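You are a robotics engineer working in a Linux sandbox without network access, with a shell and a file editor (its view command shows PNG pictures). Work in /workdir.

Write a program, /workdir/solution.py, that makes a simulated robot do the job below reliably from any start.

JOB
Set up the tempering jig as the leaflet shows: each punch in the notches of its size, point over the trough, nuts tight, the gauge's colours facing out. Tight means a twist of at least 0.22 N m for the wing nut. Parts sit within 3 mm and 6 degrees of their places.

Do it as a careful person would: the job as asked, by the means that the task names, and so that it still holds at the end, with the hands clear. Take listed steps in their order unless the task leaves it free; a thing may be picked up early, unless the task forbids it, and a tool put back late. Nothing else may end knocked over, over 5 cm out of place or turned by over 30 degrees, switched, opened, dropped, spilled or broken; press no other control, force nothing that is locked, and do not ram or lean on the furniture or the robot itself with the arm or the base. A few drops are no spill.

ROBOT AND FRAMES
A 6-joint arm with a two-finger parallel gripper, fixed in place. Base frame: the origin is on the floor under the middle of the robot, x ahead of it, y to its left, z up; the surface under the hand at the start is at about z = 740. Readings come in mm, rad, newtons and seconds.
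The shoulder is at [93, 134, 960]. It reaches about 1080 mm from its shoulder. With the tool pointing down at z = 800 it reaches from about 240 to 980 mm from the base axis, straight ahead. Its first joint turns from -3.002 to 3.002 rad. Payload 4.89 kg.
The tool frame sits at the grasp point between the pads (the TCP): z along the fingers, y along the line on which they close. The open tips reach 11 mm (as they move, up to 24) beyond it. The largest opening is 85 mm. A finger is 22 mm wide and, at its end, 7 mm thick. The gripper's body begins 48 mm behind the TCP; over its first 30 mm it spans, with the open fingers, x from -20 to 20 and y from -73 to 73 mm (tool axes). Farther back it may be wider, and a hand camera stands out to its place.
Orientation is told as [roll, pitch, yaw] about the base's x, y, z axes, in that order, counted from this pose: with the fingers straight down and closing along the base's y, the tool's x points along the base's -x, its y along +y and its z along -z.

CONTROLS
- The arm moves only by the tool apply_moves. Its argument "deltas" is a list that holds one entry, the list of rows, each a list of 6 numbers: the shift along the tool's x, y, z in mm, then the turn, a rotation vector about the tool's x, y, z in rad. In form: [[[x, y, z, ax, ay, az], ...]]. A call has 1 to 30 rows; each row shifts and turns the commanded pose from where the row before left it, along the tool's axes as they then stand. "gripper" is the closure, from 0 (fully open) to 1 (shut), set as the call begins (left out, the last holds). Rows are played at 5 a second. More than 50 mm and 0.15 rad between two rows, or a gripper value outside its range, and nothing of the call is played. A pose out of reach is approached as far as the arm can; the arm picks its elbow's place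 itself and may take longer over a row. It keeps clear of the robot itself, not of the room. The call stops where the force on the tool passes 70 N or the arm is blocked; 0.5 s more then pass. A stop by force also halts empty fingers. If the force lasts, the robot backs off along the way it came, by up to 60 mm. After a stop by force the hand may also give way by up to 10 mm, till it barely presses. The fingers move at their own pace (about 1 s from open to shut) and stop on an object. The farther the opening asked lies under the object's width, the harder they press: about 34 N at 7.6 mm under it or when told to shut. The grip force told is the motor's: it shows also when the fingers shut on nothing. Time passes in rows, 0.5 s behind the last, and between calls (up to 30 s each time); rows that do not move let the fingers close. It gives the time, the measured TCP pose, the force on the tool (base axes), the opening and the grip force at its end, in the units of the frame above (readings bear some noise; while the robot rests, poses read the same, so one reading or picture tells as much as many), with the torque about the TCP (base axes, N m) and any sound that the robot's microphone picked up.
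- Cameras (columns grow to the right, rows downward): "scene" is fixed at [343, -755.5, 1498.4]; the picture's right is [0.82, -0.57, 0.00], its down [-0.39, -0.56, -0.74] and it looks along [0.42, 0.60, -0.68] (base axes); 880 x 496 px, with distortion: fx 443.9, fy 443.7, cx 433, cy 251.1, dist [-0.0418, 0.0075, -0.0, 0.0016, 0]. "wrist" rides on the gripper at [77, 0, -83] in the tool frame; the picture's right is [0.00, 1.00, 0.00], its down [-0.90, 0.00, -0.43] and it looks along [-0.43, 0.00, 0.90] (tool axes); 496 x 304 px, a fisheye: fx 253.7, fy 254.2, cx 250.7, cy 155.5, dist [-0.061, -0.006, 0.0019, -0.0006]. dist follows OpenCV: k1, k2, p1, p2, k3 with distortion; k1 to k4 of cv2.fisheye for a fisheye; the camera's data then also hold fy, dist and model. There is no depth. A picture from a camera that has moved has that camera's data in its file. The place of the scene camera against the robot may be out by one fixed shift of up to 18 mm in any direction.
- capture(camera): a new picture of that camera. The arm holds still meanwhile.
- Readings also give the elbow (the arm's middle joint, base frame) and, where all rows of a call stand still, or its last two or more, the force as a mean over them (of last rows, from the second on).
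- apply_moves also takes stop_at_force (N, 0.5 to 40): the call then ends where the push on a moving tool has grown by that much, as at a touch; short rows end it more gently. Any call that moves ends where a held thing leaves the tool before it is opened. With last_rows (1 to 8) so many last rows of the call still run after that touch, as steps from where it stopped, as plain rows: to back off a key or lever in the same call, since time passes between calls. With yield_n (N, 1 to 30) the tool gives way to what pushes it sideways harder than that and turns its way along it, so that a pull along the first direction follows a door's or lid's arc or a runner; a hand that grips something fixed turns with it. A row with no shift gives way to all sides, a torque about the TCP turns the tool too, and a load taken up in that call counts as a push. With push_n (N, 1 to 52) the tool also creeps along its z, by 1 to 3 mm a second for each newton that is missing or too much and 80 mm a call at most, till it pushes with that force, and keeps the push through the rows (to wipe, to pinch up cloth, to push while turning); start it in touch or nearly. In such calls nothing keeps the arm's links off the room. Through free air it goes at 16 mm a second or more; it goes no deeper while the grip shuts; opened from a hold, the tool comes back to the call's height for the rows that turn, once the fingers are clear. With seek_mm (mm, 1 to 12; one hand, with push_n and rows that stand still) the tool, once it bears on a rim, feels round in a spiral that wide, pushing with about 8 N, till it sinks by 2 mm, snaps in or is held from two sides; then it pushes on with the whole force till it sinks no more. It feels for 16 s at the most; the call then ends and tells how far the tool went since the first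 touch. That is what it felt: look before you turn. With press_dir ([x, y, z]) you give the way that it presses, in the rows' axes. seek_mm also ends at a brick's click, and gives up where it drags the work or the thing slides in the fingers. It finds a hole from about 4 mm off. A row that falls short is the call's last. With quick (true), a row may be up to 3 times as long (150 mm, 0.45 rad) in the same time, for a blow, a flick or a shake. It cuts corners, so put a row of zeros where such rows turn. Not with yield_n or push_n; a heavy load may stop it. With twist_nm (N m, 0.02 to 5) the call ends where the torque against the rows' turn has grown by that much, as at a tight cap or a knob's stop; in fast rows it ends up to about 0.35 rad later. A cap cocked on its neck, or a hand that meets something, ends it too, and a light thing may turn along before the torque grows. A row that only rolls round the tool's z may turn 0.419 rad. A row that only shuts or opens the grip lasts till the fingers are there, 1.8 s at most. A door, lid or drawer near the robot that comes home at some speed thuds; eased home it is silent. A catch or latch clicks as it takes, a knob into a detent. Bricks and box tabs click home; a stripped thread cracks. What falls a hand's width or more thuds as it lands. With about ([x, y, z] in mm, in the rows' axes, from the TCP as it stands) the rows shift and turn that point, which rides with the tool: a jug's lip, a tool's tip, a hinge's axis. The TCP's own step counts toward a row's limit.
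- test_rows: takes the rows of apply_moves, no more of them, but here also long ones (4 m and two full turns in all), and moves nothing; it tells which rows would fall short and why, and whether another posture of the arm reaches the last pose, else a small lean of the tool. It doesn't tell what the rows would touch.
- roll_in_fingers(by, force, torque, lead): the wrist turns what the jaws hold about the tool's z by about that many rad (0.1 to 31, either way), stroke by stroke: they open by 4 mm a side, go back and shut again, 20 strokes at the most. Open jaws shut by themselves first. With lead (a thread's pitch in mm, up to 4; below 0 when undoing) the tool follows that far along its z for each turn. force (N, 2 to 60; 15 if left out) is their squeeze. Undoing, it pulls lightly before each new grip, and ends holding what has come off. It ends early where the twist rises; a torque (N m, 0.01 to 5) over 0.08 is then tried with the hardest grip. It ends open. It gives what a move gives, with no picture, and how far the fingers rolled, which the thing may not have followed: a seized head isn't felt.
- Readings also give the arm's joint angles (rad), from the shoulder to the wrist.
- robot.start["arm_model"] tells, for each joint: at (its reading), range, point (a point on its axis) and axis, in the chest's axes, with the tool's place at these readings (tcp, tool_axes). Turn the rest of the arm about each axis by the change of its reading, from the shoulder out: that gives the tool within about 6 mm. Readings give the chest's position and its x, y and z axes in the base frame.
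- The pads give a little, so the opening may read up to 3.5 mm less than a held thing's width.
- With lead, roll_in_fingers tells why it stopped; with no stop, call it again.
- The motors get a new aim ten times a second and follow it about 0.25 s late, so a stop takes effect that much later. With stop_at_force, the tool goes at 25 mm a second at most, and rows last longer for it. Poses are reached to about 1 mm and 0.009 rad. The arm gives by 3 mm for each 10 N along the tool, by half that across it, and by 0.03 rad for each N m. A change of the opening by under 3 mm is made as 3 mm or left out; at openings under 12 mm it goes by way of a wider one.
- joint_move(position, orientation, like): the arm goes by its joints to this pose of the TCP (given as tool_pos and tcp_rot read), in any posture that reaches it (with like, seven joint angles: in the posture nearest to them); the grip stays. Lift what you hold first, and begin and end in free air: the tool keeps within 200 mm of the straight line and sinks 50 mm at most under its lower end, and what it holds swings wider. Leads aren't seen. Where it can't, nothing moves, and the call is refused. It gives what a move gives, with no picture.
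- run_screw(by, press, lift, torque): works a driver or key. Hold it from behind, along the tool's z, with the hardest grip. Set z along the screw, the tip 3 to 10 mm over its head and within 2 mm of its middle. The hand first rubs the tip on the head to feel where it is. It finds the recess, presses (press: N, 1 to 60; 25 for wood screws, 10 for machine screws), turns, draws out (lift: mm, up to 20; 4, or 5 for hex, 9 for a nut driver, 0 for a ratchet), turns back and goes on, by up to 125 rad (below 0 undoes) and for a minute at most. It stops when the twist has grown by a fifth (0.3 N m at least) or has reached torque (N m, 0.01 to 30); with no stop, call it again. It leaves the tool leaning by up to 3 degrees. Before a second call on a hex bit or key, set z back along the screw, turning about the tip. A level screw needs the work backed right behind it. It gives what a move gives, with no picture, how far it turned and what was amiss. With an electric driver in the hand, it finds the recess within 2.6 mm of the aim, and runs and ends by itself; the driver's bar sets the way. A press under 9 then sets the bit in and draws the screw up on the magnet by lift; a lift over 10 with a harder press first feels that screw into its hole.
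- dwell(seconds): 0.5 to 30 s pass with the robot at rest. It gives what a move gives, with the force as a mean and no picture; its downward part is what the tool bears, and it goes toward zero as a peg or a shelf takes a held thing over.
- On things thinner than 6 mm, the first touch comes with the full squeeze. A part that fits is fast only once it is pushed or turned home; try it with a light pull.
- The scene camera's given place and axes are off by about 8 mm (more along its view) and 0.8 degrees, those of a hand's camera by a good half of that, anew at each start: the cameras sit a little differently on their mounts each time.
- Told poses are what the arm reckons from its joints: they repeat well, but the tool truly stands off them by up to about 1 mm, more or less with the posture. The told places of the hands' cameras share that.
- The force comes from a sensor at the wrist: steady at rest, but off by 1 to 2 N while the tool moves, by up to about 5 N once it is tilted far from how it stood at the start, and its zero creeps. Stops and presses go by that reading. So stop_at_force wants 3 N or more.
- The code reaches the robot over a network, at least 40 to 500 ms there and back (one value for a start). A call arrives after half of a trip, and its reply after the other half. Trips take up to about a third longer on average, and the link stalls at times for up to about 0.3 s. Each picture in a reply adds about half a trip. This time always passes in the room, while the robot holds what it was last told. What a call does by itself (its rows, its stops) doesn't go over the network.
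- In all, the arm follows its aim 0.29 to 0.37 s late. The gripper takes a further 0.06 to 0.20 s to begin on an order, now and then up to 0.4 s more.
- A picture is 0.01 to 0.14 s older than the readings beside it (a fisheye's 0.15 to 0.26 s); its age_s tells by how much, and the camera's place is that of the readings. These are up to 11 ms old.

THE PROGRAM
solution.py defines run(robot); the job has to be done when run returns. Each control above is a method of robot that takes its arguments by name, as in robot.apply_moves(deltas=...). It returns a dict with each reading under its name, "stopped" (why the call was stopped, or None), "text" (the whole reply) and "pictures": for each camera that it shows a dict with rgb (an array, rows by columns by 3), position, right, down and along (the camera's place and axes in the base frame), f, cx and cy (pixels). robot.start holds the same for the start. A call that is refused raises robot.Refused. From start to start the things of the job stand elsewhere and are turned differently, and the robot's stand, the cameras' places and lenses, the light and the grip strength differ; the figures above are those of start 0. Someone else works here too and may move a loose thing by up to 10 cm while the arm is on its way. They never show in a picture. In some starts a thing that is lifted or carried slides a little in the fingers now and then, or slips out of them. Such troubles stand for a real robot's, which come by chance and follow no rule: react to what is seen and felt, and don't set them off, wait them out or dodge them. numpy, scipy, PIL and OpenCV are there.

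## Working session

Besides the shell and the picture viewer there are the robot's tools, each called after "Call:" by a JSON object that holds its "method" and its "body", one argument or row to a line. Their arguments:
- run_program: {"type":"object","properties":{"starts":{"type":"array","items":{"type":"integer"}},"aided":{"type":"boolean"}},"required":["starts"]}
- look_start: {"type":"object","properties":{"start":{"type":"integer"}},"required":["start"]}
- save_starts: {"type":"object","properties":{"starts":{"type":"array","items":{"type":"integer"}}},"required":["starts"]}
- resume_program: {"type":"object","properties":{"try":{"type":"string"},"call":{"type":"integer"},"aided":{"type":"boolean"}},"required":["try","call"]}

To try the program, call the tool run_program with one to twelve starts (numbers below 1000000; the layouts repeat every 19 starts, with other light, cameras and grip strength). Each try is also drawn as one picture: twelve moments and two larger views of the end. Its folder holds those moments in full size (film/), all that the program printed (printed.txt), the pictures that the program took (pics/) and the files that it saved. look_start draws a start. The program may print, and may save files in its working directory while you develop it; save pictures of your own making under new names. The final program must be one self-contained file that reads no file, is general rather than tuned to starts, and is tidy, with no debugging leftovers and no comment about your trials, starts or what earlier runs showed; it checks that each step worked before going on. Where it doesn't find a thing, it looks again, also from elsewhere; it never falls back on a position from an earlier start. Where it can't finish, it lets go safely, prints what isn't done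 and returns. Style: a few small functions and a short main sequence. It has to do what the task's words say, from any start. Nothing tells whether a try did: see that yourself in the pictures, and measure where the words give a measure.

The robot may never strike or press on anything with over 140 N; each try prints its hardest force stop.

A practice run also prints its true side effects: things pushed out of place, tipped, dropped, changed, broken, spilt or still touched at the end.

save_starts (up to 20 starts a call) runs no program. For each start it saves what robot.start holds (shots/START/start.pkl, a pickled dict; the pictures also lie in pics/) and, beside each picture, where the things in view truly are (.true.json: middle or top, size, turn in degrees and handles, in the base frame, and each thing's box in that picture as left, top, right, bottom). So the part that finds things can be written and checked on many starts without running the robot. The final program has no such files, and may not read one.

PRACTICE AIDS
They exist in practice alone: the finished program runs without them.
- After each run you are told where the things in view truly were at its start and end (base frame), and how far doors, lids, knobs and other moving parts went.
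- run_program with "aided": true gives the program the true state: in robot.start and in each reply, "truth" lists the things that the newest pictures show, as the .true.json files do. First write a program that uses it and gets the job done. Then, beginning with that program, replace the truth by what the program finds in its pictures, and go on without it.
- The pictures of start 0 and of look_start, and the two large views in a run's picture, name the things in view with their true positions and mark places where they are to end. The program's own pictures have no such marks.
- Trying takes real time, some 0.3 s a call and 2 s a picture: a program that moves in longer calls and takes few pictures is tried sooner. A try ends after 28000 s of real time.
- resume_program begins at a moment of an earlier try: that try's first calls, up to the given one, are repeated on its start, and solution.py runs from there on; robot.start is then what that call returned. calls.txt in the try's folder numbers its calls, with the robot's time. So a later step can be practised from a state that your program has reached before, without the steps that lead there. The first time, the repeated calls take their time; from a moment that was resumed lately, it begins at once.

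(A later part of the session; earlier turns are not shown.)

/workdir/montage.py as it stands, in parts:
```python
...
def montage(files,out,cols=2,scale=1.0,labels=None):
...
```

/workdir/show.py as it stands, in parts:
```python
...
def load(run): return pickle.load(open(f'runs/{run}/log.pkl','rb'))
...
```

```bash
cd /workdir; cat fitjig.py fitparts.py ba.py show.py montage.py ortho.py; cat solution.py | tail -60
```

```text
from vis0 import *
L=pickle.load(open('runs/005_start0/log.pkl','rb'));cal=np.load('runs/005_start0/cal.npy')
for l in L: prep(l['pic'])
par=dict(t=5,L=100,W=150,
 tx=-43,tw=28.5,ty=111.5,tl=13,th=11,tt=3,
 sx=14,sw=6.5,sy=116,sl=13,sh=22,st=3,
 cx=60,cw=11,cy=116,cl=13,ch=30,ct=3,
 gx=-86,gw=7,gy=61,gl=8,gh=17,gt=3,
 wx=92,wt=5,wy=116,wh=50,
 bx=32,by=136,br=3.5,bh=89,bz=62,bR=4,
 px=74,py=130,pr=7,ph=55,qr=3,qh=75)
def pocket(x,w,y,l,h,t,z,s):
    ys=lambda a,b: sorted((s*a,s*b))
    return [box(x-w-t,x+w+t,*ys(y,y+t),z,h),box(x-w-t,x-w,*ys(y-l,y),z,h),box(x+w,x+w+t,*ys(y-l,y),z,h)]
def jig(p,like=None):
    S=[box(-p['L'],p['L'],-p['W'],p['W'],0,p['t']),box(p['wx'],p['wx']+p['wt'],-p['wy'],p['wy'],p['t'],p['wh'])]
    for s in(-1,1):
        for k in 'tscg': S+=pocket(*[p[k+q] for q in 'xwylht'],p['t'],s)
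        S+=[lathe([(p['br'],p['t']),(p['br'],p['bz'])],16,p['bx'],s*p['by']),lathe([(p['bR'],p['bz']),(p['bR'],p['bh']-2),(p['bR']-1,p['bh'])],16,p['bx'],s*p['by']),
            lathe([(p['pr'],p['t']),(p['pr'],p['ph'])],16,p['px'],s*p['py']),lathe([(p['qr'],p['ph']),(p['qr'],p['qh']-4),(p['qr']-1.5,p['qh'])],16,p['px'],s*p['py'])]
    return Shape(S,like=like)
idx=list(range(17))+[17,18,19,20,34,35,36,38]
keys=list(par)
def build(x,like):
    S=jig(dict(zip(keys,x[9:9+len(keys)])),like and like[0]);e=x[9+len(keys):].reshape(-1,6)
    return [(S,pose(x[6],x[7],740,x[8]/1000))],[corrected(L[i]['pic'],x[:6]+d) for i,d in zip(idx,e)]
if __name__=='__main__':
    x=np.r_[cal,695,-55,0,list(par.values()),np.zeros(6*len(idx))];sig=np.zeros(len(x));sig[:9]=5
    x,sd=fit(build,x,sig,None,maxd=400);print(x[:9])
    np.save('tmp/jigx.npy',x)
    O,C=build(x,None)
    montage([overlay(C[i],O,4,((725,65,765),900,800),gain=1.4) for i in (8,9,10,5)],'tmp/a.png',2)
from vis0 import *
import fitjig as J
L=J.L
def prism(poly,y0,y1): return np.array([[(a,y,b) for a,b in poly] for y in (y0,y1)],float)
def comb(w,h,p):
    c=[-p['n3'],-p['n2'],-p['n1'],p['n1'],p['n2'],p['n3']];d=[16,19,22,22,19,16];S=[];x=-115;k=p['cham'];lo=h-(22-p['up'])-0.01
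    for i in range(7):
        x1=c[i]-d[i]/2-p['gap'] if i<6 else 115
        S.append(prism([(x,0),(x1,0)]+([(x1,h-k),(x1-k*p['cw'],h)] if i<6 else [(x1,h)])+([(x+k*p['cw'],h),(x,h-k)] if i else [(x,h)]),-w/2,w/2))
        if i<6:
            x=c[i]+d[i]/2+p['gap'];S.append(box(x1,x,-w/2,w/2,0,h-(d[i]-p['up'])))
    return S
def punch(d,l,p):
    r=d/2/np.cos(np.pi/8);R=lambda r,x:ring(r,x,8)[:,[2,0,1]]+[0,0,d/2]
    return [np.array([R(r*p['pe'],-l/2),R(r,-l/2+p['pb']),R(r,l/2-p['pt']-p['pu']),R(r*p['pv'],l/2-p['pt'])]),
            np.array([ring(q,x,12)[:,[2,0,1]]+[0,0,d/2] for q,x in((d/2*p['pw'],l/2-p['pt']),(d/2*p['pm'],l/2-p['pt']/2),(p['pz'],l/2))])]
UP=np.array([0,0,1.])
def nut(p):
    w=[(p['w0'],p['w1']),(p['w2'],p['w3']),(p['w2'],p['w4']),(p['w5'],p['w4']),(p['w0'],p['w6'])]
    return [lathe([(p['nr'],0),(p['nR'],p['nh'])],16)]+[prism([(s*a,b) for a,b in w],-p['wt'],p['wt']) for s in(-1,1)]
par=dict(n1=18.5,n2=55.5,n3=92.5,gap=.5,cham=2.5,cw=1,up=8,pe=.7,pb=12,pt=27,pu=8,pv=.88,pw=.85,pm=.55,pz=.7,
 bt=6,bl=25,bw=5,bh=135,br=4.5,bH=22,hr=4.5,sr=4.5,cR=11.5,ch=9,sR=9,sh=43,
 ol=144,ow=20,ot=12,oh=131,orr=4,oR=9,oH=32,oi=3.5,gl=60,gw=6,gh=24,tl=110,tw=27,th=17,tt=2,
 dR=22,dh=12,hR=6,hh=16,st=2.8,sl=55,
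 nr=8.5,nR=8,nh=13,w0=7,w1=3,w2=20,w3=14,w4=21,w5=15,w6=13,wt=2,jz=3)
def shapes(p):
    return dict(brick=([box(-115,115,-10,10,0,16)],()),copper=(comb(20,19,p),()),steel=(comb(11,35,p),()),
     S=(punch(16,120,p),()),M=(punch(19,125,p),()),L=(punch(22,130,p),()),
     bar=([box(-150,150,-11,11,0,p['bt']),box(-p['bl'],p['bl'],-p['bw'],p['bw'],p['bt'],p['bH'])],[(ring(p['br'],p['bt'],12,s*p['bh']),UP) for s in(-1,1)]),
     collar=([lathe([(p['cR'],0),(p['cR'],p['ch'])],24)],[(ring(p['hr'],p['ch'],12),UP)]),
     sleeve=([lathe([(p['sR'],0),(p['sR'],p['sh'])],24)],[(ring(p['sr'],p['sh'],12),UP)]),
     board=([box(-p['ol'],p['ol'],-p['ow'],p['ow'],0,p['ot']),lathe([(p['oR'],p['ot']),(p['oR'],p['oH'])])],[(ring(p['orr'],p['ot'],12,s*p['oh']),UP) for s in(-1,1)]+[(ring(p['oi'],p['oH'],12),UP)]),
     gauge=([box(-p['gl'],p['gl'],-p['gw'],p['gw'],0,p['gh'])],()),
     trough=([box(-p['tl'],p['tl'],-p['tw'],p['tw'],0,p['th'])],[(rect(-p['tl']+p['tt'],p['tl']-p['tt'],-p['tw']+p['tt'],p['tw']-p['tt'],p['th']),UP)]),
     thermo=([lathe([(p['dR'],0),(p['dR'],p['dh'])],28),lathe([(p['hR'],p['dh']),(p['hR'],p['hh'])],12),lathe([(p['st'],p['hh']),(p['st'],p['sl']-3),(p['st']-1.5,p['sl'])],12)],()),
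     nut=(nut(p),()))
D=np.pi/180
objs=[('brick',719,150,1),('copper',720,191,-1),('steel',711,250,0),('S',817,-335,-82),('M',379,-166,22),('L',740,-291,-98),('L',640,-309,-86),('S',689,-284,-90),('bar',603,325,179),('collar',542,-333,0),('collar',515,-197,0),('sleeve',628,-430,0),
 ('board',828,424,-7),('gauge',519,-24,32),('trough',841,-45,90),('thermo',487,-447,0),('nut',622,-460,0)]
keys=list(par);jk=J.keys;idx=list(range(len(L)))
def build(x,like):
    p=dict(zip(keys,x[9:]));o=9+len(keys);jp=dict(zip(jk,x[o:]));o+=len(jk)
    O=[(J.jig(jp,like and like[0]),pose(x[6],x[7],740+p['jz'],x[8]/1000))];sh=shapes(p)
    for k,ob in enumerate(objs):
        q=x[o+6*k:o+6*k+6];T=pose(*q[:3],*(q[3:]/100))
        if ob[0]=='nut': T=T@pose(0,0,0,np.pi/2,0,0)@pose(0,0,0,0,0,np.pi/2)
        key=(ob[0],k,tuple(x[9:9+len(keys)]),id(like[k+1].e) if like else None)
        O.append((Shape(*sh[ob[0]],like=like and like[k+1]),T))
    return O,[corrected(L[i]['pic'],x[:6]) for i in idx]
if __name__=='__main__':
    j=np.load('tmp/jigx2.npy');j[9+jk.index('tt')]=3;j[9+jk.index('tw')]=27.6;j[9+jk.index('ty')]=110.6
    j[:3]+=3*np.array([0,-.43,-.9])
    Q=[[o[1],o[2],740,o[3]*D*100,0,0] for o in objs];Q[-1][2:4]=748,-90*D*100
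    x=np.r_[j[:9],list(par.values()),j[9:9+len(jk)],np.ravel(Q)]
    np.save('tmp/px.npy',x)
    O,C=build(x,None)
    montage([overlay(C[i],O,1.85) for i in (17,26,29,44)],'tmp/a.png',2)
import pickle,sys,cv2,numpy as np
from geo import *
from scipy.spatial.transform import Rotation as Rot
from scipy.optimize import least_squares
np.set_printoptions(suppress=True,linewidth=160,precision=3)
def corrected(c,x):
    A=np.array([c['right'],c['down'],c['along']]).T
    u,_,vt=np.linalg.svd(A);A=u@vt
    d=dict(c);d['position']=np.array(c['position'])+A@x[:3]
    B=A@Rot.from_rotvec(x[3:6]/1000).as_matrix()
    d['right'],d['down'],d['along']=B.T
    return d
def fmask():
    m=np.zeros((304,496),np.uint8);cv2.circle(m,(250,155),242,255,-1)
    for s in (0,1):
        P=np.array([(140,198),(162,198),(170,235),(152,304),(30,304),(50,255),(100,245),(118,210)])
        if s:P[:,0]=492-P[:,0]
        cv2.fillPoly(m,[P],0)
    return m
if __name__=='__main__':
    L=pickle.load(open(f'runs/{sys.argv[1]}/log.pkl','rb'));m=fmask()
    sift=cv2.SIFT_create(contrastThreshold=0.008)
    F=[]
    for l in L:
        c=l['pic'];g=cv2.cvtColor(c['rgb'],cv2.COLOR_RGB2GRAY)
        # ortho view of the table plane
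        p=np.array(c['position']);h=p[2]-742;s=h/254*0.8
        X,Y=np.meshgrid(p[0]+s*np.arange(-400,400),p[1]-s*np.arange(-400,400))
        uv=project(c,np.stack([X,Y,X*0+742],-1)).astype(np.float32)
        o=cv2.remap(g,uv[...,0],uv[...,1],cv2.INTER_CUBIC);mm=cv2.erode(cv2.remap(m,uv[...,0],uv[...,1],cv2.INTER_NEAREST),np.ones((9,9)))
        k,d=sift.detectAndCompute(o,mm)
        xy=np.array([q.pt for q in k]);W=np.stack([p[0]+s*(xy[:,0]-400-0.25),p[1]-s*(xy[:,1]-400-0.25),xy[:,0]*0+742],-1)
        F.append((W,d,project(c,W),np.array([q.size for q in k])))
    M=[];bf=cv2.BFMatcher()
    for i in range(len(L)):
        for j in range(i):
            if np.linalg.norm(L[i]['pic']['position']-L[j]['pic']['position'])>260: continue
            g=[a for a,b in bf.knnMatch(F[i][1],F[j][1],k=2) if a.distance<0.7*b.distance and np.linalg.norm(F[i][0][a.queryIdx]-F[j][0][a.trainIdx])<14]
            if len(g)>5: M.append((i,j,F[i][2][[a.queryIdx for a in g]],F[j][2][[a.trainIdx for a in g]]))
    print(len(M),sum(len(x[2]) for x in M))
    N=[(i,j,rays({**L[i]['pic'],'right':[1,0,0],'down':[0,1,0],'along':[0,0,1]},a),rays({**L[j]['pic'],'right':[1,0,0],'down':[0,1,0],'along':[0,0,1]},b)) for i,j,a,b in M]
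    def res(x):
        C=[corrected(l['pic'],x) for l in L];out=[]
        for i,j,a,b in N:
            W=[]
            for c,r in((C[i],a),(C[j],b)):
                r=r@np.array([c['right'],c['down'],c['along']]);W.append(c['position']+r*((740-c['position'][2])/r[:,2])[:,None])
            ok=~((abs(W[0][:,0]-695)<110)&(abs(W[0][:,1]+55)<160)) if False else 1
            out.append((W[0]-W[1])[:,:2])
        return np.concatenate(out).ravel()
    r=least_squares(res,np.zeros(6),loss='cauchy',f_scale=0.7);print(r.x,np.median(abs(r.fun)),np.median(abs(res(np.zeros(6)))))
    np.save(f'runs/{sys.argv[1]}/cal.npy',r.x)
import pickle,sys,cv2,numpy as np
from montage import montage
def load(run): return pickle.load(open(f'runs/{run}/log.pkl','rb'))
def bgr(p,g=1.0):
    im=cv2.cvtColor(p['rgb'],cv2.COLOR_RGB2BGR)
    return np.clip(255*(im/255.)**(1/g),0,255).astype(np.uint8)
if __name__=='__main__':
    L=load(sys.argv[1]); idx=eval(sys.argv[2]); 
    montage([bgr(L[i]['pic'],1.4) for i in idx],sys.argv[3] if len(sys.argv)>3 else 'tmp/a.png',int(sys.argv[4]) if len(sys.argv)>4 else 2,float(sys.argv[5]) if len(sys.argv)>5 else 1.9,labels=[f"{i} {L[i]['tag']}" for i in idx])
import sys,cv2,numpy as np
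def montage(files,out,cols=2,scale=1.0,labels=None):
    ims=[cv2.imread(f) if isinstance(f,str) else f for f in files]
    ims=[cv2.resize(i,None,fx=scale,fy=scale,interpolation=cv2.INTER_CUBIC if scale>1 else cv2.INTER_AREA) for i in ims]
    h=max(i.shape[0] for i in ims);w=max(i.shape[1] for i in ims)
    rows=(len(ims)+cols-1)//cols
    M=np.zeros((rows*h,cols*w,3),np.uint8)
    for k,i in enumerate(ims):
        r,c=divmod(k,cols);M[r*h:r*h+i.shape[0],c*w:c*w+i.shape[1]]=i
        l=labels[k] if labels else (files[k][-28:] if isinstance(files[k],str) else str(k))
        cv2.putText(M,str(l),(c*w+4,r*h+14),0,0.45,(0,255,255),1)
    cv2.imwrite(out,M)
if __name__=='__main__':
    montage(sys.argv[4:],sys.argv[1],int(sys.argv[2]),float(sys.argv[3]))
import pickle,sys,cv2,numpy as np
from geo import *
from ba import corrected,fmask
from montage import montage
def ortho(c,ctr,z,hx,hy,s,g=1.5,grid=10,gain=1.0):
    X,Y=np.meshgrid(ctr[0]+np.arange(hx,-hx,-1/s),ctr[1]+np.arange(hy,-hy,-1/s),indexing='ij')
    uv=project(c,np.stack([X,Y,X*0+z],-1)).astype(np.float32)
    o=cv2.remap(cv2.cvtColor(c['rgb'],cv2.COLOR_RGB2BGR),uv[...,0],uv[...,1],cv2.INTER_CUBIC)
    o=np.clip(gain*255*(o/255.)**(1/g),0,255).astype(np.uint8)
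    for a in range(-(hx//grid)*grid,hx,grid):
        r=int((hx-a)*s);cv2.line(o,(0,r),(8,r),(0,255,0));cv2.putText(o,str(a),(10,r+4),0,0.35,(0,255,0))
        for b in range(-(hy//grid)*grid,hy,grid): o[min(r,o.shape[0]-1),min(int((hy-b)*s),o.shape[1]-1)]=(0,255,0)
    for b in range(-(hy//grid)*grid,hy,grid):
        q=int((hy-b)*s);cv2.line(o,(q,o.shape[0]-8),(q,o.shape[0]),(0,255,0));cv2.putText(o,str(b),(q-10,o.shape[0]-12),0,0.35,(0,255,0))
    return o
np.set_printoptions(suppress=True,linewidth=160)
R0=np.diag([-1.,1,-1])
def rot(rpy): return Rot.from_euler('xyz',rpy).as_matrix()@R0
def rpy(R): return Rot.from_matrix(R@R0).as_euler('xyz')
LOG=[]
class A:
    def __init__(s,robot):
        s.r=robot; s.take(robot.start); s.cp,s.ca=s.p.copy(),np.array(robot.start['tcp_rot'],float)
    def take(s,o):
        s.o=o; s.p=np.array(o['tool_pos'],float); s.R=rot(o['tcp_rot']); return o
    def go(s,p=None,ang=None,still=2,step=45,quiet=False,strict=True,**k):
        p=s.cp if p is None else np.array(p,float); ang=s.ca if ang is None else np.array(ang,float)
        n=int(max(1,np.ceil(np.linalg.norm(p-s.cp)/step),np.ceil(np.linalg.norm(ang-s.ca)/0.14)))
        rows=[];Rc=rot(s.ca)
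        for i in range(n):
            Rn=rot(s.ca+(ang-s.ca)*(i+1)/n)
            rows.append([*(Rc.T@(p-s.cp)/n),*Rot.from_matrix(Rc.T@Rn).as_rotvec()]); Rc=Rn
        rows=[[float(x) for x in r] for r in rows]+[[0.]*6]*still
        while rows:
            o=s.take(s.r.apply_moves(deltas=[rows[:30]],**k)); rows=rows[30:]
            if o['stopped']: break
        s.cp,s.ca=p,ang
        e=Rot.from_matrix(s.R@Rc.T).as_rotvec()
        if not quiet: print('go',p.round(1),ang.round(2),'err',(s.p-p).round(1),(e*1000).round(0),o['stopped'],o['time_s'])
        if o['stopped'] or np.linalg.norm(s.p-p)>5 or np.linalg.norm(e)>0.05:
            print(o['text'])
            if strict: save(); raise RuntimeError('off')
            s.cp=s.p.copy()
        return o
    def snap(s,tag='',cam='wrist'):
        o=s.r.capture(camera=cam)
        LOG.append(dict(tag=tag,pic=o['pictures'][cam],truth=o.get('truth'),read={k:v for k,v in s.o.items() if k not in('pictures','truth')},cp=s.cp,ca=s.ca))
        return o
    def view(s,target,yaw,dist=180,pitch=0,tag=''):
        R=rot([0,pitch,yaw])
        c=np.array(target,float)-R@np.array([-0.43,0,0.903])*dist
        s.go(c-R@np.array([77,0,-83]),[0,pitch,yaw])
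        return s.snap(tag)
def save(): pickle.dump(LOG,open('log.pkl','wb'))
def run(robot):
    a=A(robot)
    a.go([480,-300,1150])
    a.go([500,-470,1170],[0,0,0])
    # the scene camera looks along (0.42,0.6): show it the hand's flat side and its edge
    for yaw,g in ((0.96,0),(0.96,0.4),(0.96,0.75),(0.96,1),(-0.61,0.75),(-2.18,0.75),(-2.18,0.0)):
        a.go([500,-470,1170],[0,0,yaw],gripper=g,still=5)
        print(g,a.o['gripper_width'])
        a.snap('hand',cam='scene');a.snap('hand')
    a.go([500,-470,1170],[0,0,0])
    for t,yaw,d in (((730,-600,800),0,330),((730,-700,800),-0.5,330),((700,-560,800),-1.3,320),((800,-450,770),0,320),((650,-700,780),-1.3,340),((760,-500,780),0.7,330)):
        a.view(t,yaw,d,tag='rack')
    a.go([450,-330,1000],[0,0,0]);a.go([430,-330,790])
    for g in (0,0.2,0.4,0.6,0.8,1.0):
        a.go([430,-330,772],gripper=g,still=5)
        w=a.o['gripper_width']
        o=a.go([430,-330,745],stop_at_force=4,still=0,strict=False,quiet=True,step=2)
        o=a.take(robot.dwell(seconds=0.5))
        print('TOUCH',g,w,o['tool_pos'],o['wrist_force'],o.get('mean force'))
        a.go([430,-330,772])
    save()
```

View /workdir/start0/pics/000_scene.png

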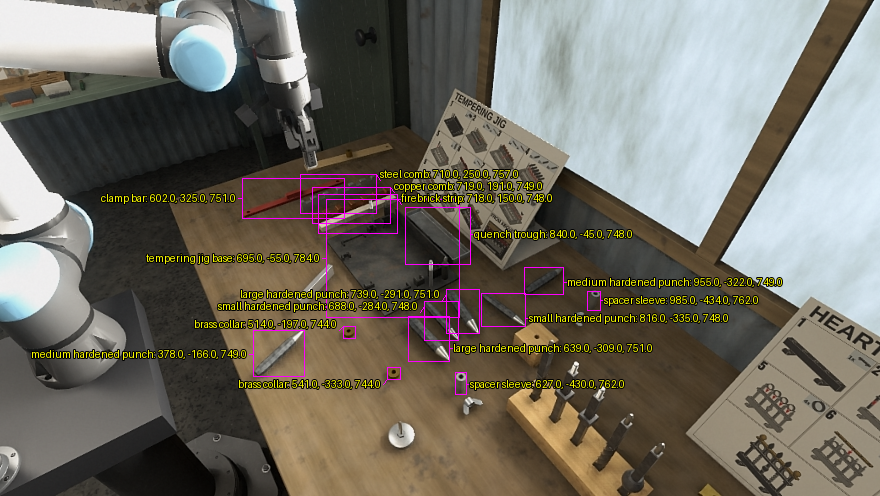

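```bash
cd /workdir; python show.py 005_start0 "[0,8,17,21,24,26,29,31,40,44]" tmp/a.png 2 1.6; python - <<'E'
import pickle,numpy as np
np.set_printoptions(suppress=True,precision=2,linewidth=170)
r=pickle.load(open('tmp/res2.pkl','rb'))
print(type(r), len(r))
for x in (r.items() if isinstance(r,dict) else r):
    print(x)
s=pickle.load(open('shots/0/start.pkl','rb'))
print(s.keys()); print(s['arm_model']); print(s['text'])
E
ls runs runs/003_start0 runs/003_start0/pics
```

```text
<class 'tuple'> 5
[ 2.42 -2.27  3.56  3.64  4.67  5.6 ]
[696.75 -54.79  -0.55]
{'t': np.float64(9.440351645693491), 'L': np.float64(100.0), 'W': np.float64(150.0), 'tx': np.float64(-42.34022414806475), 'tw': np.float64(28.035798549885484), 'ty': np.float64(111.42460140527339), 'tl': np.float64(12.622088458538464), 'th': np.float64(14.759232932507247), 'tt': np.float64(3.0), 'sx': np.float64(12.519810626811232), 'sw': np.float64(5.8528770171885665), 'sy': np.float64(115.50041097199482), 'sl': np.float64(11.63953948921185), 'sh': np.float64(25.89841037848308), 'st': np.float64(4.138587076344269), 'cx': np.float64(56.47185307312359), 'cw': np.float64(10.414488178442253), 'cy': np.float64(115.52082686912796), 'cl': np.float64(11.678004242820593), 'ch': np.float64(33.94503481671459), 'ct': np.float64(4.093216729475624), 'gx': np.float64(-87.62199830862058), 'gw': np.float64(6.622538669619993), 'gy': np.float64(60.632880197035), 'gl': np.float64(7.684372272680584), 'gh': np.float64(19.218786044364343), 'gt': np.float64(3.724046984335716), 'wx': np.float64(87.16439229664628), 'wt': np.float64(4.123736238168268), 'wy': np.float64(114.77006189921168), 'wh': np.float64(50.66147567288814), 'bx': np.float64(29.44114954157063), 'by': np.float64(135.02970721441653), 'br': np.float64(3.9642872648074032), 'bh':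 np.float64(89.09087534156328), 'bz': np.float64(63.45942241285825), 'bR': np.float64(4.210082700124874), 'px': np.float64(71.26529721018478), 'py': np.float64(131.0146413201488), 'pr': np.float64(7.721308795745414), 'ph': np.float64(54.235328719402936), 'qr': np.float64(3.416985341820723), 'qh': np.float64(75.15287261518661)}
[[ 719.65  150.17  740.      2.3     0.      0.  ]
 [ 720.57  191.08  740.     -0.98    0.      0.  ]
 [ 711.4   250.66  740.     -0.03    0.      0.  ]
 [ 817.2  -334.87  740.   -142.66    0.      0.  ]
 [ 379.   -166.23  740.     38.16    0.      0.  ]
 [ 739.73 -290.34  740.   -171.62    0.      0.  ]
 [ 639.44 -308.8   740.   -150.85    0.      0.  ]
 [ 688.99 -283.51  740.   -157.25    0.      0.  ]
 [ 603.72  325.46  740.    312.46    0.      0.  ]
 [ 541.44 -332.86  740.      0.07    0.      0.  ]
 [ 514.4  -196.72  740.      3.38    0.      0.  ]
 [ 627.52 -430.13  740.      0.75    0.      0.  ]
 [ 830.06  425.3   740.    -12.2     0.      0.  ]
 [ 509.24  -43.47  740.     50.33    0.      0.  ]
 [ 841.23  -45.03  740.    156.98    0.      0.  ]
 [ 487.87 -447.25  740.      2.77    0.      0.  ]
 [ 620.61 -459.02  748.1  -155.5     0.68    1.48]]
{'brick': {'n1': 19, 'n2': 57, 'n3': 95, 'gap': 0.7, 'cham': 2.5, 'cw': 1, 'up': 8, 'pe': 0.7, 'pb': 12, 'pt': 28, 'pu': 8, 'pv': 0.88, 'pw': 0.85, 'pm': 0.55, 'pz': 0.7, 'bt': 6, 'bl': 25, 'bw': 5, 'bh': 135, 'br': 4.5, 'bH': 22, 'hr': 4.5, 'sr': 4.5, 'cR': 11.5, 'ch': 9, 'sR': 9, 'sh': 43, 'ol': 144, 'ow': 20, 'ot': 12, 'oh': 131, 'orr': 4, 'oR': 9, 'oH': 32, 'oi': 3.5, 'gl': 60, 'gw': 6, 'gh': 24, 'tl': 110, 'tw': 27, 'th': 17, 'tt': 2, 'dR': 22, 'dh': 9, 'hR': 6, 'hh': 16, 'st': 2.8, 'sl': 55, 'nr': 8.5, 'nR': 8, 'nh': 13, 'w0': 7, 'w1': 3, 'w2': 20, 'w3': 14, 'w4': 21, 'w5': 15, 'w6': 13, 'wt':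 2, 'jz': 3}, 'copper': {'n1': np.float64(18.9506532414585), 'n2': np.float64(57.083638365362155), 'n3': np.float64(95.05766776117981), 'gap': np.float64(0.849105080685083), 'cham': np.float64(6.017127710084302), 'cw': np.float64(0.2828854741506185), 'up': np.float64(7.293547005264983), 'pe': 0.7, 'pb': 12, 'pt': 28, 'pu': 8, 'pv': 0.88, 'pw': 0.85, 'pm': 0.55, 'pz': 0.7, 'bt': 6, 'bl': 25, 'bw': 5, 'bh': 135, 'br': 4.5, 'bH': 22, 'hr': 4.5, 'sr': 4.5, 'cR': 11.5, 'ch': 9, 'sR': 9, 'sh': 43, 'ol': 144, 'ow': 20, 'ot': 12, 'oh': 131, 'orr': 4, 'oR': 9, 'oH': 32, 'oi': 3.5, 'gl': 60, 'gw': 6, 'gh': 24, 'tl': 110, 'tw': 27, 'th': 17, 'tt': 2, 'dR': 22, 'dh': 9, 'hR': 6, 'hh': 16, 'st': 2.8, 'sl': 55, 'nr': 8.5, 'nR': 8, 'nh': 13, 'w0': 7, 'w1': 3, 'w2': 20, 'w3': 14, 'w4': 21, 'w5': 15, 'w6': 13, 'wt': 2, 'jz': 3}, 'steel': {'n1': np.float64(19.051531314502515), 'n2': np.float64(57.13969274141493), 'n3': np.float64(95.10249226644052), 'gap': np.float64(0.853634641655129), 'cham': np.float64(4.17074223602749), 'cw': np.float64(0.3903939974519164), 'up': np.float64(7.3597677221205915), 'pe': 0.7, 'pb': 12, 'pt': 28, 'pu': 8, 'pv': 0.88, 'pw': 0.85, 'pm': 0.55, 'pz': 0.7, 'bt': 6, 'bl': 25, 'bw': 5, 'bh': 135, 'br': 4.5, 'bH': 22, 'hr': 4.5, 'sr': 4.5, 'cR': 11.5, 'ch': 9, 'sR': 9, 'sh': 43, 'ol': 144, 'ow': 20, 'ot': 12, 'oh': 131, 'orr': 4, 'oR': 9, 'oH': 32, 'oi': 3.5, 'gl': 60, 'gw': 6, 'gh': 24, 'tl': 110, 'tw': 27, 'th': 17, 'tt': 2, 'dR': 22, 'dh': 9, 'hR': 6, 'hh': 16, 'st': 2.8, 'sl': 55, 'nr': 8.5, 'nR': 8, 'nh': 13, 'w0': 7, 'w1': 3, 'w2': 20, 'w3': 14, 'w4': 21, 'w5': 15, 'w6': 13, 'wt': 2, 'jz': 3}, 'S': {'n1': 19, 'n2': 57, 'n3': 95, 'gap': 0.7, 'cham': 2.5, 'cw': 1, 'up': 8, 'pe': np.float64(0.5734744661716296), 'pb': np.float64(10.462206683348168), 'pt': np.float64(29.038589623325645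), 'pu': np.float64(7.778202723654906), 'pv': np.float64(0.9197347229728283), 'pw': np.float64(0.9608298746786783), 'pm': np.float64(0.6541584658403462), 'pz': np.float64(0.8193709615449267), 'bt': 6, 'bl': 25, 'bw': 5, 'bh': 135, 'br': 4.5, 'bH': 22, 'hr': 4.5, 'sr': 4.5, 'cR': 11.5, 'ch': 9, 'sR': 9, 'sh': 43, 'ol': 144, 'ow': 20, 'ot': 12, 'oh': 131, 'orr': 4, 'oR': 9, 'oH': 32, 'oi': 3.5, 'gl': 60, 'gw': 6, 'gh': 24, 'tl': 110, 'tw': 27, 'th': 17, 'tt': 2, 'dR': 22, 'dh': 9, 'hR': 6, 'hh': 16, 'st': 2.8, 'sl': 55, 'nr': 8.5, 'nR': 8, 'nh': 13, 'w0': 7, 'w1': 3, 'w2': 20, 'w3': 14, 'w4': 21, 'w5': 15, 'w6': 13, 'wt': 2, 'jz': 3}, 'M': {'n1': 19, 'n2': 57, 'n3': 95, 'gap': 0.7, 'cham': 2.5, 'cw': 1, 'up': 8, 'pe': np.float64(0.6442071914259199), 'pb': np.float64(13.658512078312633), 'pt': np.float64(30.21701664288402), 'pu': np.float64(8.458541988529081), 'pv': np.float64(0.8999136358634352), 'pw': np.float64(0.9582479921906252), 'pm': np.float64(0.6418939622251403), 'pz': np.float64(0.34878945153910135), 'bt': 6, 'bl': 25, 'bw': 5, 'bh': 135, 'br': 4.5, 'bH': 22, 'hr': 4.5, 'sr': 4.5, 'cR': 11.5, 'ch': 9, 'sR': 9, 'sh': 43, 'ol': 144, 'ow': 20, 'ot': 12, 'oh': 131, 'orr': 4, 'oR': 9, 'oH': 32, 'oi': 3.5, 'gl': 60, 'gw': 6, 'gh': 24, 'tl': 110, 'tw': 27, 'th': 17, 'tt': 2, 'dR': 22, 'dh': 9, 'hR': 6, 'hh': 16, 'st': 2.8, 'sl': 55, 'nr': 8.5, 'nR': 8, 'nh': 13, 'w0': 7, 'w1': 3, 'w2': 20, 'w3': 14, 'w4': 21, 'w5': 15, 'w6': 13, 'wt': 2, 'jz': 3}, 'L': {'n1': 19, 'n2': 57, 'n3': 95, 'gap': 0.7, 'cham': 2.5, 'cw': 1, 'up': 8, 'pe': np.float64(0.5952211661393139), 'pb': np.float64(12.941650800389334), 'pt': np.float64(27.010473778637657), 'pu': np.float64(13.192028436420618), 'pv': np.float64(0.8694842098792489), 'pw': np.float64(0.894771114612253), 'pm': np.float64(0.6040130056285746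), 'pz': np.float64(0.3471053292701878), 'bt': 6, 'bl': 25, 'bw': 5, 'bh': 135, 'br': 4.5, 'bH': 22, 'hr': 4.5, 'sr': 4.5, 'cR': 11.5, 'ch': 9, 'sR': 9, 'sh': 43, 'ol': 144, 'ow': 20, 'ot': 12, 'oh': 131, 'orr': 4, 'oR': 9, 'oH': 32, 'oi': 3.5, 'gl': 60, 'gw': 6, 'gh': 24, 'tl': 110, 'tw': 27, 'th': 17, 'tt': 2, 'dR': 22, 'dh': 9, 'hR': 6, 'hh': 16, 'st': 2.8, 'sl': 55, 'nr': 8.5, 'nR': 8, 'nh': 13, 'w0': 7, 'w1': 3, 'w2': 20, 'w3': 14, 'w4': 21, 'w5': 15, 'w6': 13, 'wt': 2, 'jz': 3}, 'bar': {'n1': 19, 'n2': 57, 'n3': 95, 'gap': 0.7, 'cham': 2.5, 'cw': 1, 'up': 8, 'pe': 0.7, 'pb': 12, 'pt': 28, 'pu': 8, 'pv': 0.88, 'pw': 0.85, 'pm': 0.55, 'pz': 0.7, 'bt': np.float64(7.230275297470793), 'bl': np.float64(24.308074871213368), 'bw': np.float64(4.823252579130835), 'bh': np.float64(135.1988120534746), 'br': np.float64(4.623971664392641), 'bH': 22, 'hr': 4.5, 'sr': 4.5, 'cR': 11.5, 'ch': 9, 'sR': 9, 'sh': 43, 'ol': 144, 'ow': 20, 'ot': 12, 'oh': 131, 'orr': 4, 'oR': 9, 'oH': 32, 'oi': 3.5, 'gl': 60, 'gw': 6, 'gh': 24, 'tl': 110, 'tw': 27, 'th': 17, 'tt': 2, 'dR': 22, 'dh': 9, 'hR': 6, 'hh': 16, 'st': 2.8, 'sl': 55, 'nr': 8.5, 'nR': 8, 'nh': 13, 'w0': 7, 'w1': 3, 'w2': 20, 'w3': 14, 'w4': 21, 'w5': 15, 'w6': 13, 'wt': 2, 'jz': 3}, 'collar': {'n1': 19, 'n2': 57, 'n3': 95, 'gap': 0.7, 'cham': 2.5, 'cw': 1, 'up': 8, 'pe': 0.7, 'pb': 12, 'pt': 28, 'pu': 8, 'pv': 0.88, 'pw': 0.85, 'pm': 0.55, 'pz': 0.7, 'bt': 6, 'bl': 25, 'bw': 5, 'bh': 135, 'br': 4.5, 'bH': 22, 'hr': np.float64(3.7728057116894282), 'sr': 4.5, 'cR': np.float64(11.548963813420674), 'ch': 9, 'sR': 9, 'sh': 43, 'ol': 144, 'ow': 20, 'ot': 12, 'oh': 131, 'orr': 4, 'oR': 9, 'oH': 32, 'oi': 3.5, 'gl': 60, 'gw': 6, 'gh': 24, 'tl': 110, 'tw': 27, 'th': 17, 'tt': 2, 'dR': 22, 'dh': 9, 'hR': 6, 'hh': 16, 'st': 2.8, 'sl': 55, 'nr':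 8.5, 'nR': 8, 'nh': 13, 'w0': 7, 'w1': 3, 'w2': 20, 'w3': 14, 'w4': 21, 'w5': 15, 'w6': 13, 'wt': 2, 'jz': 3}, 'sleeve': {'n1': 19, 'n2': 57, 'n3': 95, 'gap': 0.7, 'cham': 2.5, 'cw': 1, 'up': 8, 'pe': 0.7, 'pb': 12, 'pt': 28, 'pu': 8, 'pv': 0.88, 'pw': 0.85, 'pm': 0.55, 'pz': 0.7, 'bt': 6, 'bl': 25, 'bw': 5, 'bh': 135, 'br': 4.5, 'bH': 22, 'hr': 4.5, 'sr': np.float64(3.909168051882227), 'cR': 11.5, 'ch': 9, 'sR': np.float64(9.204681021150265), 'sh': 43, 'ol': 144, 'ow': 20, 'ot': 12, 'oh': 131, 'orr': 4, 'oR': 9, 'oH': 32, 'oi': 3.5, 'gl': 60, 'gw': 6, 'gh': 24, 'tl': 110, 'tw': 27, 'th': 17, 'tt': 2, 'dR': 22, 'dh': 9, 'hR': 6, 'hh': 16, 'st': 2.8, 'sl': 55, 'nr': 8.5, 'nR': 8, 'nh': 13, 'w0': 7, 'w1': 3, 'w2': 20, 'w3': 14, 'w4': 21, 'w5': 15, 'w6': 13, 'wt': 2, 'jz': 3}, 'board': {'n1': 19, 'n2': 57, 'n3': 95, 'gap': 0.7, 'cham': 2.5, 'cw': 1, 'up': 8, 'pe': 0.7, 'pb': 12, 'pt': 28, 'pu': 8, 'pv': 0.88, 'pw': 0.85, 'pm': 0.55, 'pz': 0.7, 'bt': 6, 'bl': 25, 'bw': 5, 'bh': 135, 'br': 4.5, 'bH': 22, 'hr': 4.5, 'sr': 4.5, 'cR': 11.5, 'ch': 9, 'sR': 9, 'sh': 43, 'ol': np.float64(144.87308692052164), 'ow': np.float64(20.2607749123798), 'ot': np.float64(11.977698495773069), 'oh': np.float64(131.6967989121131), 'orr': np.float64(3.847606142280148), 'oR': np.float64(9.716388406066919), 'oH': np.float64(32.15500836996308), 'oi': np.float64(3.0625093120459366), 'gl': 60, 'gw': 6, 'gh': 24, 'tl': 110, 'tw': 27, 'th': 17, 'tt': 2, 'dR': 22, 'dh': 9, 'hR': 6, 'hh': 16, 'st': 2.8, 'sl': 55, 'nr': 8.5, 'nR': 8, 'nh': 13, 'w0': 7, 'w1': 3, 'w2': 20, 'w3': 14, 'w4': 21, 'w5': 15, 'w6': 13, 'wt': 2, 'jz': 3}, 'gauge': {'n1': 19, 'n2': 57, 'n3': 95, 'gap': 0.7, 'cham': 2.5, 'cw': 1, 'up': 8, 'pe': 0.7, 'pb': 12, 'pt': 28, 'pu': 8, 'pv': 0.88, 'pw': 0.85, 'pm': 0.55, 'pz': 0.7, 'bt': 6,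 'bl': 25, 'bw': 5, 'bh': 135, 'br': 4.5, 'bH': 22, 'hr': 4.5, 'sr': 4.5, 'cR': 11.5, 'ch': 9, 'sR': 9, 'sh': 43, 'ol': 144, 'ow': 20, 'ot': 12, 'oh': 131, 'orr': 4, 'oR': 9, 'oH': 32, 'oi': 3.5, 'gl': np.float64(59.94836042301174), 'gw': np.float64(6.023676076523232), 'gh': np.float64(27.42823281038818), 'tl': 110, 'tw': 27, 'th': 17, 'tt': 2, 'dR': 22, 'dh': 9, 'hR': 6, 'hh': 16, 'st': 2.8, 'sl': 55, 'nr': 8.5, 'nR': 8, 'nh': 13, 'w0': 7, 'w1': 3, 'w2': 20, 'w3': 14, 'w4': 21, 'w5': 15, 'w6': 13, 'wt': 2, 'jz': 3}, 'trough': {'n1': 19, 'n2': 57, 'n3': 95, 'gap': 0.7, 'cham': 2.5, 'cw': 1, 'up': 8, 'pe': 0.7, 'pb': 12, 'pt': 28, 'pu': 8, 'pv': 0.88, 'pw': 0.85, 'pm': 0.55, 'pz': 0.7, 'bt': 6, 'bl': 25, 'bw': 5, 'bh': 135, 'br': 4.5, 'bH': 22, 'hr': 4.5, 'sr': 4.5, 'cR': 11.5, 'ch': 9, 'sR': 9, 'sh': 43, 'ol': 144, 'ow': 20, 'ot': 12, 'oh': 131, 'orr': 4, 'oR': 9, 'oH': 32, 'oi': 3.5, 'gl': 60, 'gw': 6, 'gh': 24, 'tl': np.float64(110.16644281499002), 'tw': np.float64(26.918483113474203), 'th': np.float64(16.072184198531545), 'tt': np.float64(3.246236575535865), 'dR': 22, 'dh': 9, 'hR': 6, 'hh': 16, 'st': 2.8, 'sl': 55, 'nr': 8.5, 'nR': 8, 'nh': 13, 'w0': 7, 'w1': 3, 'w2': 20, 'w3': 14, 'w4': 21, 'w5': 15, 'w6': 13, 'wt': 2, 'jz': 3}, 'thermo': {'n1': 19, 'n2': 57, 'n3': 95, 'gap': 0.7, 'cham': 2.5, 'cw': 1, 'up': 8, 'pe': 0.7, 'pb': 12, 'pt': 28, 'pu': 8, 'pv': 0.88, 'pw': 0.85, 'pm': 0.55, 'pz': 0.7, 'bt': 6, 'bl': 25, 'bw': 5, 'bh': 135, 'br': 4.5, 'bH': 22, 'hr': 4.5, 'sr': 4.5, 'cR': 11.5, 'ch': 9, 'sR': 9, 'sh': 43, 'ol': 144, 'ow': 20, 'ot': 12, 'oh': 131, 'orr': 4, 'oR': 9, 'oH': 32, 'oi': 3.5, 'gl': 60, 'gw': 6, 'gh': 24, 'tl': 110, 'tw': 27, 'th': 17, 'tt': 2, 'dR': np.float64(22.122024271907684), 'dh': np.float64(10.283527222757149), 'hR': np.float64(6.463567988593479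), 'hh': np.float64(17.888007646787347), 'st': np.float64(2.7476457702186186), 'sl': np.float64(54.220056729711345), 'nr': 8.5, 'nR': 8, 'nh': 13, 'w0': 7, 'w1': 3, 'w2': 20, 'w3': 14, 'w4': 21, 'w5': 15, 'w6': 13, 'wt': 2, 'jz': 3}, 'nut': {'n1': 19, 'n2': 57, 'n3': 95, 'gap': 0.7, 'cham': 2.5, 'cw': 1, 'up': 8, 'pe': 0.7, 'pb': 12, 'pt': 28, 'pu': 8, 'pv': 0.88, 'pw': 0.85, 'pm': 0.55, 'pz': 0.7, 'bt': 6, 'bl': 25, 'bw': 5, 'bh': 135, 'br': 4.5, 'bH': 22, 'hr': 4.5, 'sr': 4.5, 'cR': 11.5, 'ch': 9, 'sR': 9, 'sh': 43, 'ol': 144, 'ow': 20, 'ot': 12, 'oh': 131, 'orr': 4, 'oR': 9, 'oH': 32, 'oi': 3.5, 'gl': 60, 'gw': 6, 'gh': 24, 'tl': 110, 'tw': 27, 'th': 17, 'tt': 2, 'dR': 22, 'dh': 9, 'hR': 6, 'hh': 16, 'st': 2.8, 'sl': 55, 'nr': np.float64(8.005472137304942), 'nR': np.float64(8.12183138766139), 'nh': np.float64(12.661698488403477), 'w0': np.float64(8.375560466382401), 'w1': np.float64(0.5572022372623658), 'w2': np.float64(19.451287061353977), 'w3': np.float64(13.956765293204665), 'w4': np.float64(21.88963396693915), 'w5': np.float64(13.067125647587911), 'w6': np.float64(14.985154643776175), 'wt': 2, 'jz': 3}}
dict_keys(['stopped', 'text', 'time_s', 'tool_pos', 'tcp_rot', 'wrist_force', 'torque', 'gripper_width', 'grasp_force', 'joint angles', 'elbow', 'chest position', 'chest axes', 'pictures', 'arm_model'])
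{'at': [-0.24295, 0.00279, 0.0, 1.80258, 1.80799, 1.57254, -0.2433], 'range': [[-2.96706, 2.96706], [-1.65806, 1.95477], [0.0, 0.0], [0.03491, 2.86234], [-1.15192, 4.76475], [-2.96706, 2.96706], [-3.05433, 3.05433]], 'point': [[60.0, 0.0, 0.0], [93.2, 133.9, 0.0], [93.2, 133.9, 0.0], [62.9, 6.5, 425.0], [432.9, -85.2, 333.9], [463.5, 38.1, 333.9], [560.8, 13.8, 234.1]], 'axis': [[0.0, 0.0, 1.0], [0.2406, 0.9706, 0.0], [0.0, 0.0, 0.0], [0.2406, 0.9706, 0.0], [-0.2406, -0.9706, 0.0], [-0.9706, 0.2406, -0.0026], [0.0021, -0.0023, -1.0]], 'slides': [False, False, False, False, False, False, False], 'tcp': [561.1, 13.4, 92.1], 'tool_axes': [[-1.0, -0.0003, -0.0021], [-0.0003, 1.0, -0.0023], [0.0021, -0.0023, -1.0]]}
time_s: 0.0
tool_pos: [561.0, 13.4, 1052.2]
tcp_rot: [-0.001, -0.002, 0.0]
wrist_force: [0.0, 0.0, 0.0]
torque: [0.0, 0.0, 0.0]
gripper_width: 85.2
grasp_force: 0.0
joint angles: [-0.243, 0.003, 0.0, 1.803, 1.808, 1.573, -0.243]
elbow: [63.1, 7.1, 1385.1]
chest position: [0.0, -0.1, 960.2]
chest axes: [[1.0, 0.0, 0.0], [0.0, 1.0, 0.0], [0.0, 0.0, 1.0]]
runs:
002_start1
003_start0
004_start0
005_start0
006_start0

runs/003_start0:
calls.txt
film
film.png
pics
printed.txt
solution.py

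runs/003_start0/pics:
000_scene.json
000_scene.png
000_wrist.json
000_wrist.png
002_wrist.json
002_wrist.png
005_wrist.json
005_wrist.png
007_wrist.json
007_wrist.png
010_wrist.json
010_wrist.png
012_wrist.json
012_wrist.png
015_wrist.json
015_wrist.png
017_wrist.json
017_wrist.png
020_wrist.json
020_wrist.png
022_wrist.json
022_wrist.png
025_wrist.json
025_wrist.png
027_wrist.json
027_wrist.png
030_wrist.json
030_wrist.png
```

View /workdir/tmp/a.png

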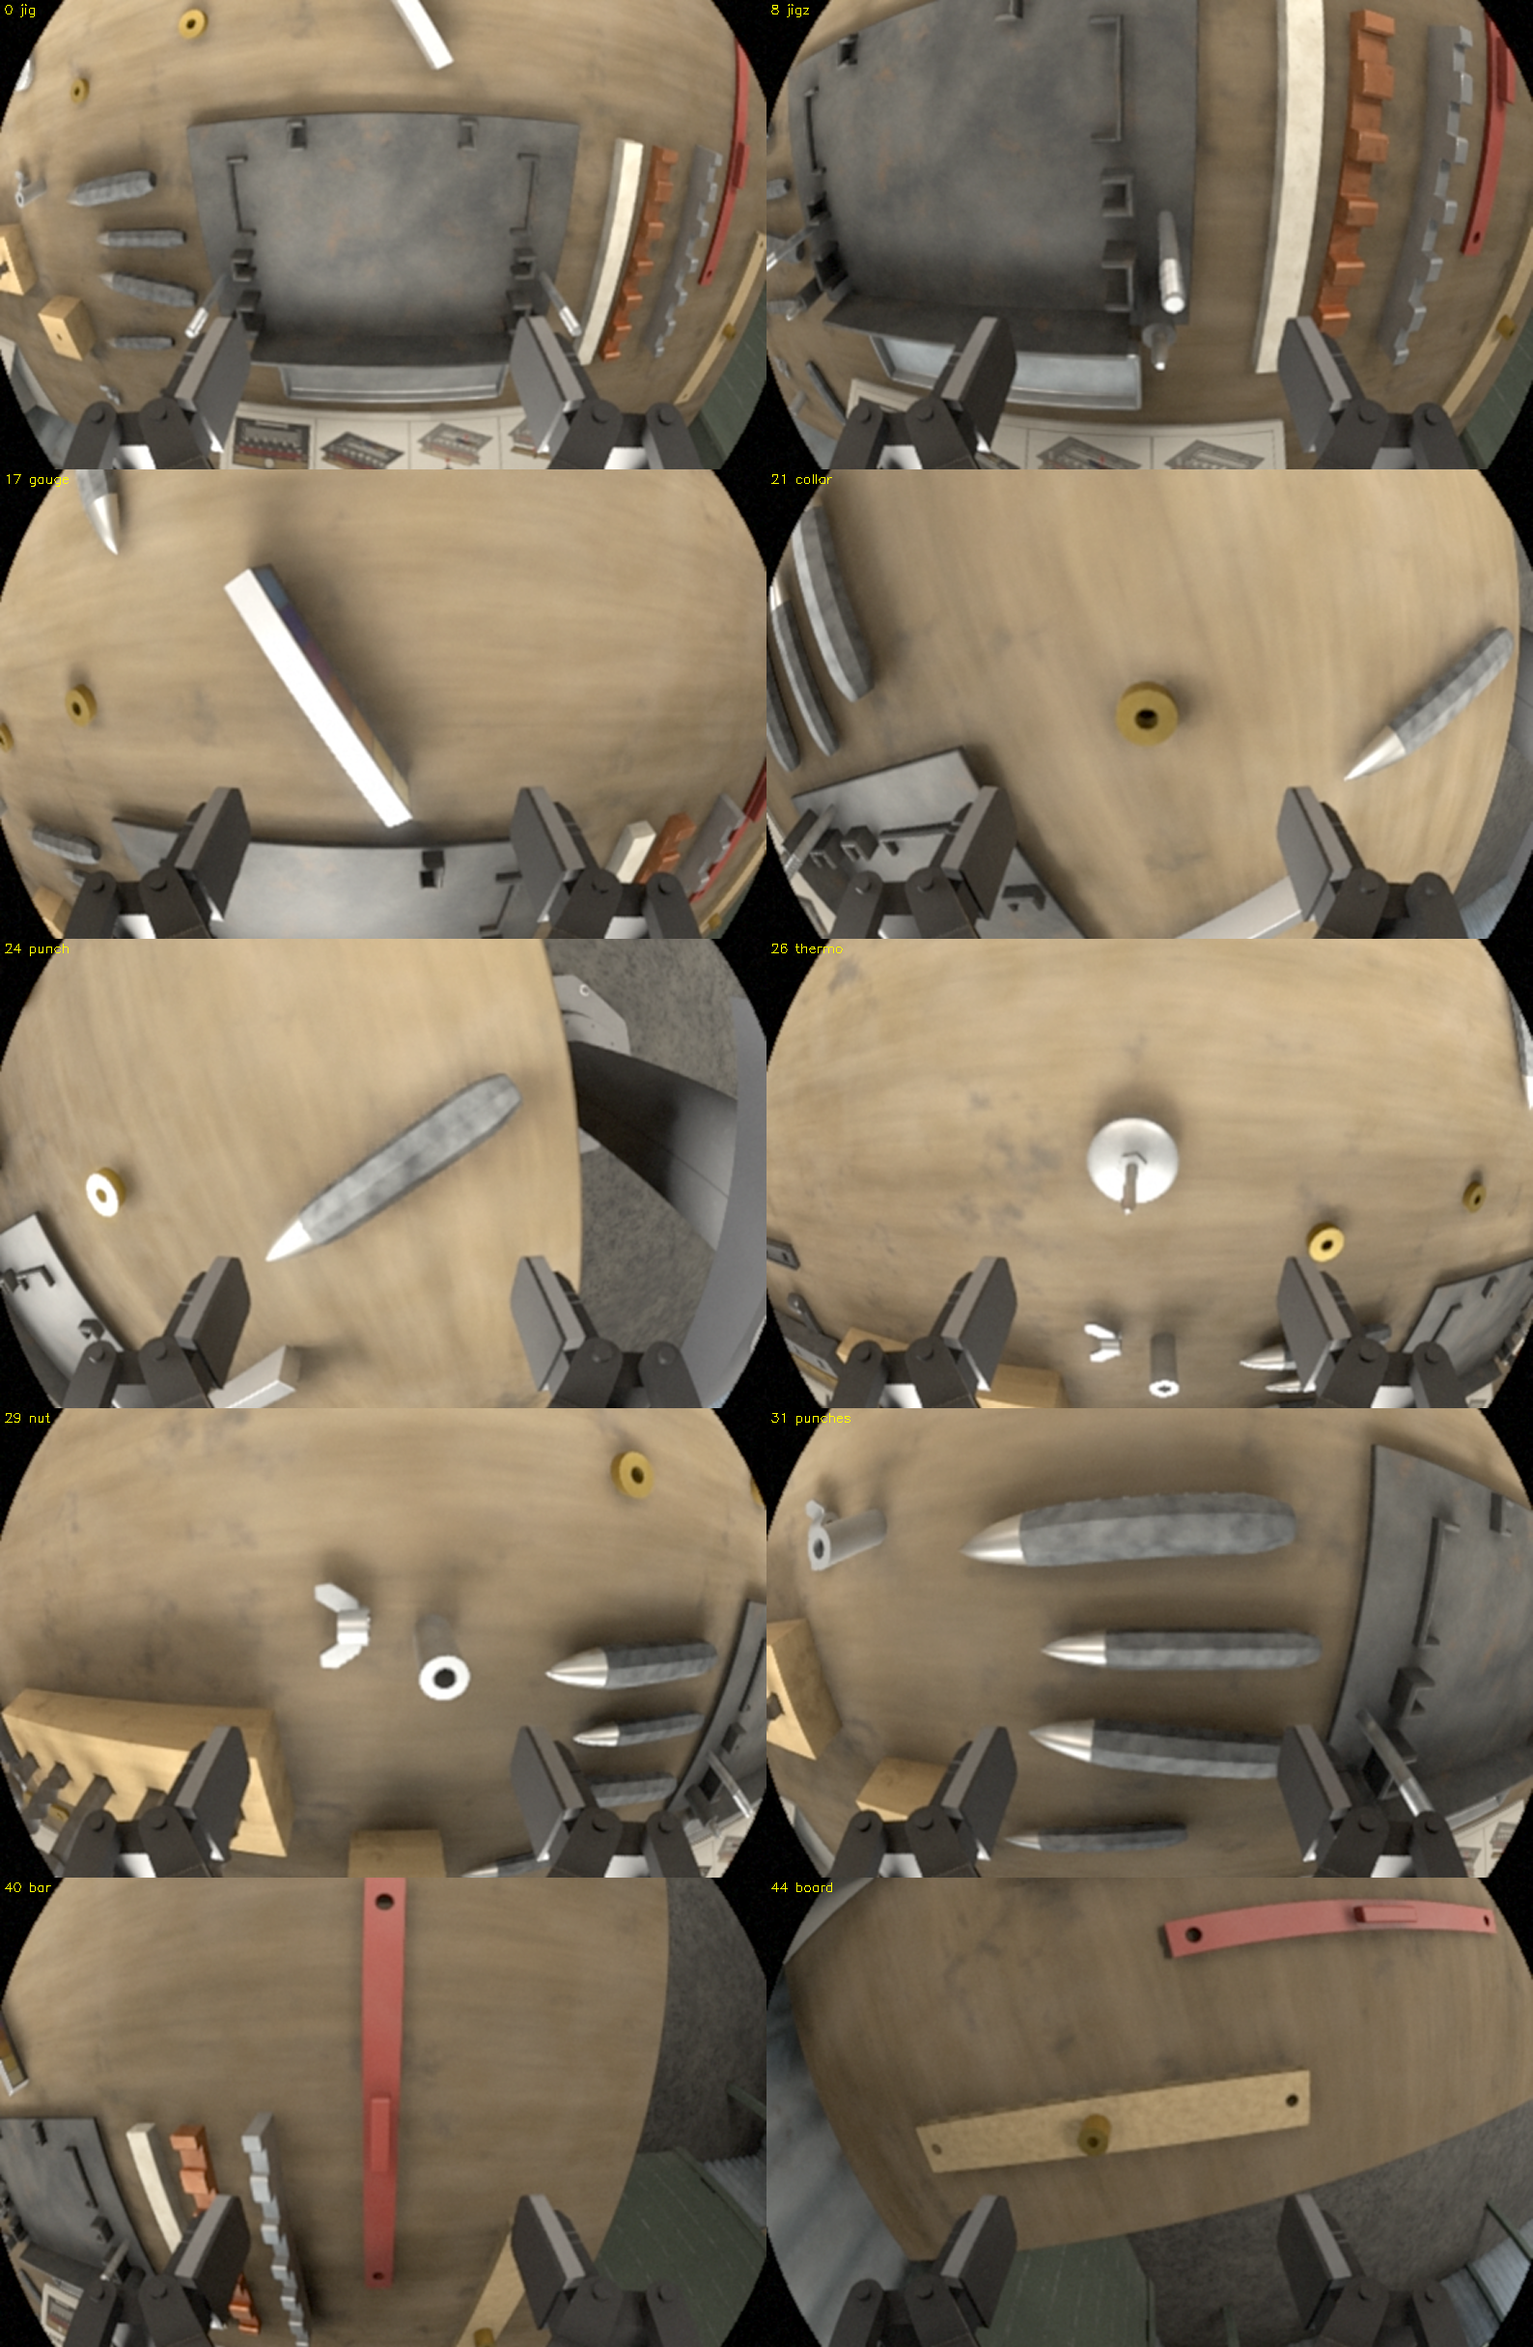

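```bash
cd /workdir; python - <<'E'
from montage import montage
import cv2,glob
fs=sorted(glob.glob('runs/003_start0/pics/*wrist.png'))[1:]
montage(fs[:6],'tmp/a.png',2,1.6)
ims=[cv2.imread(sorted(glob.glob(f'shots/{i}/pics/*scene.png'))[0])[90:496,150:800] for i in range(19)]
montage(ims[:12],'tmp/b.png',3,1.0,labels=[str(i) for i in range(12)])
E
```

```text
(no output)
```

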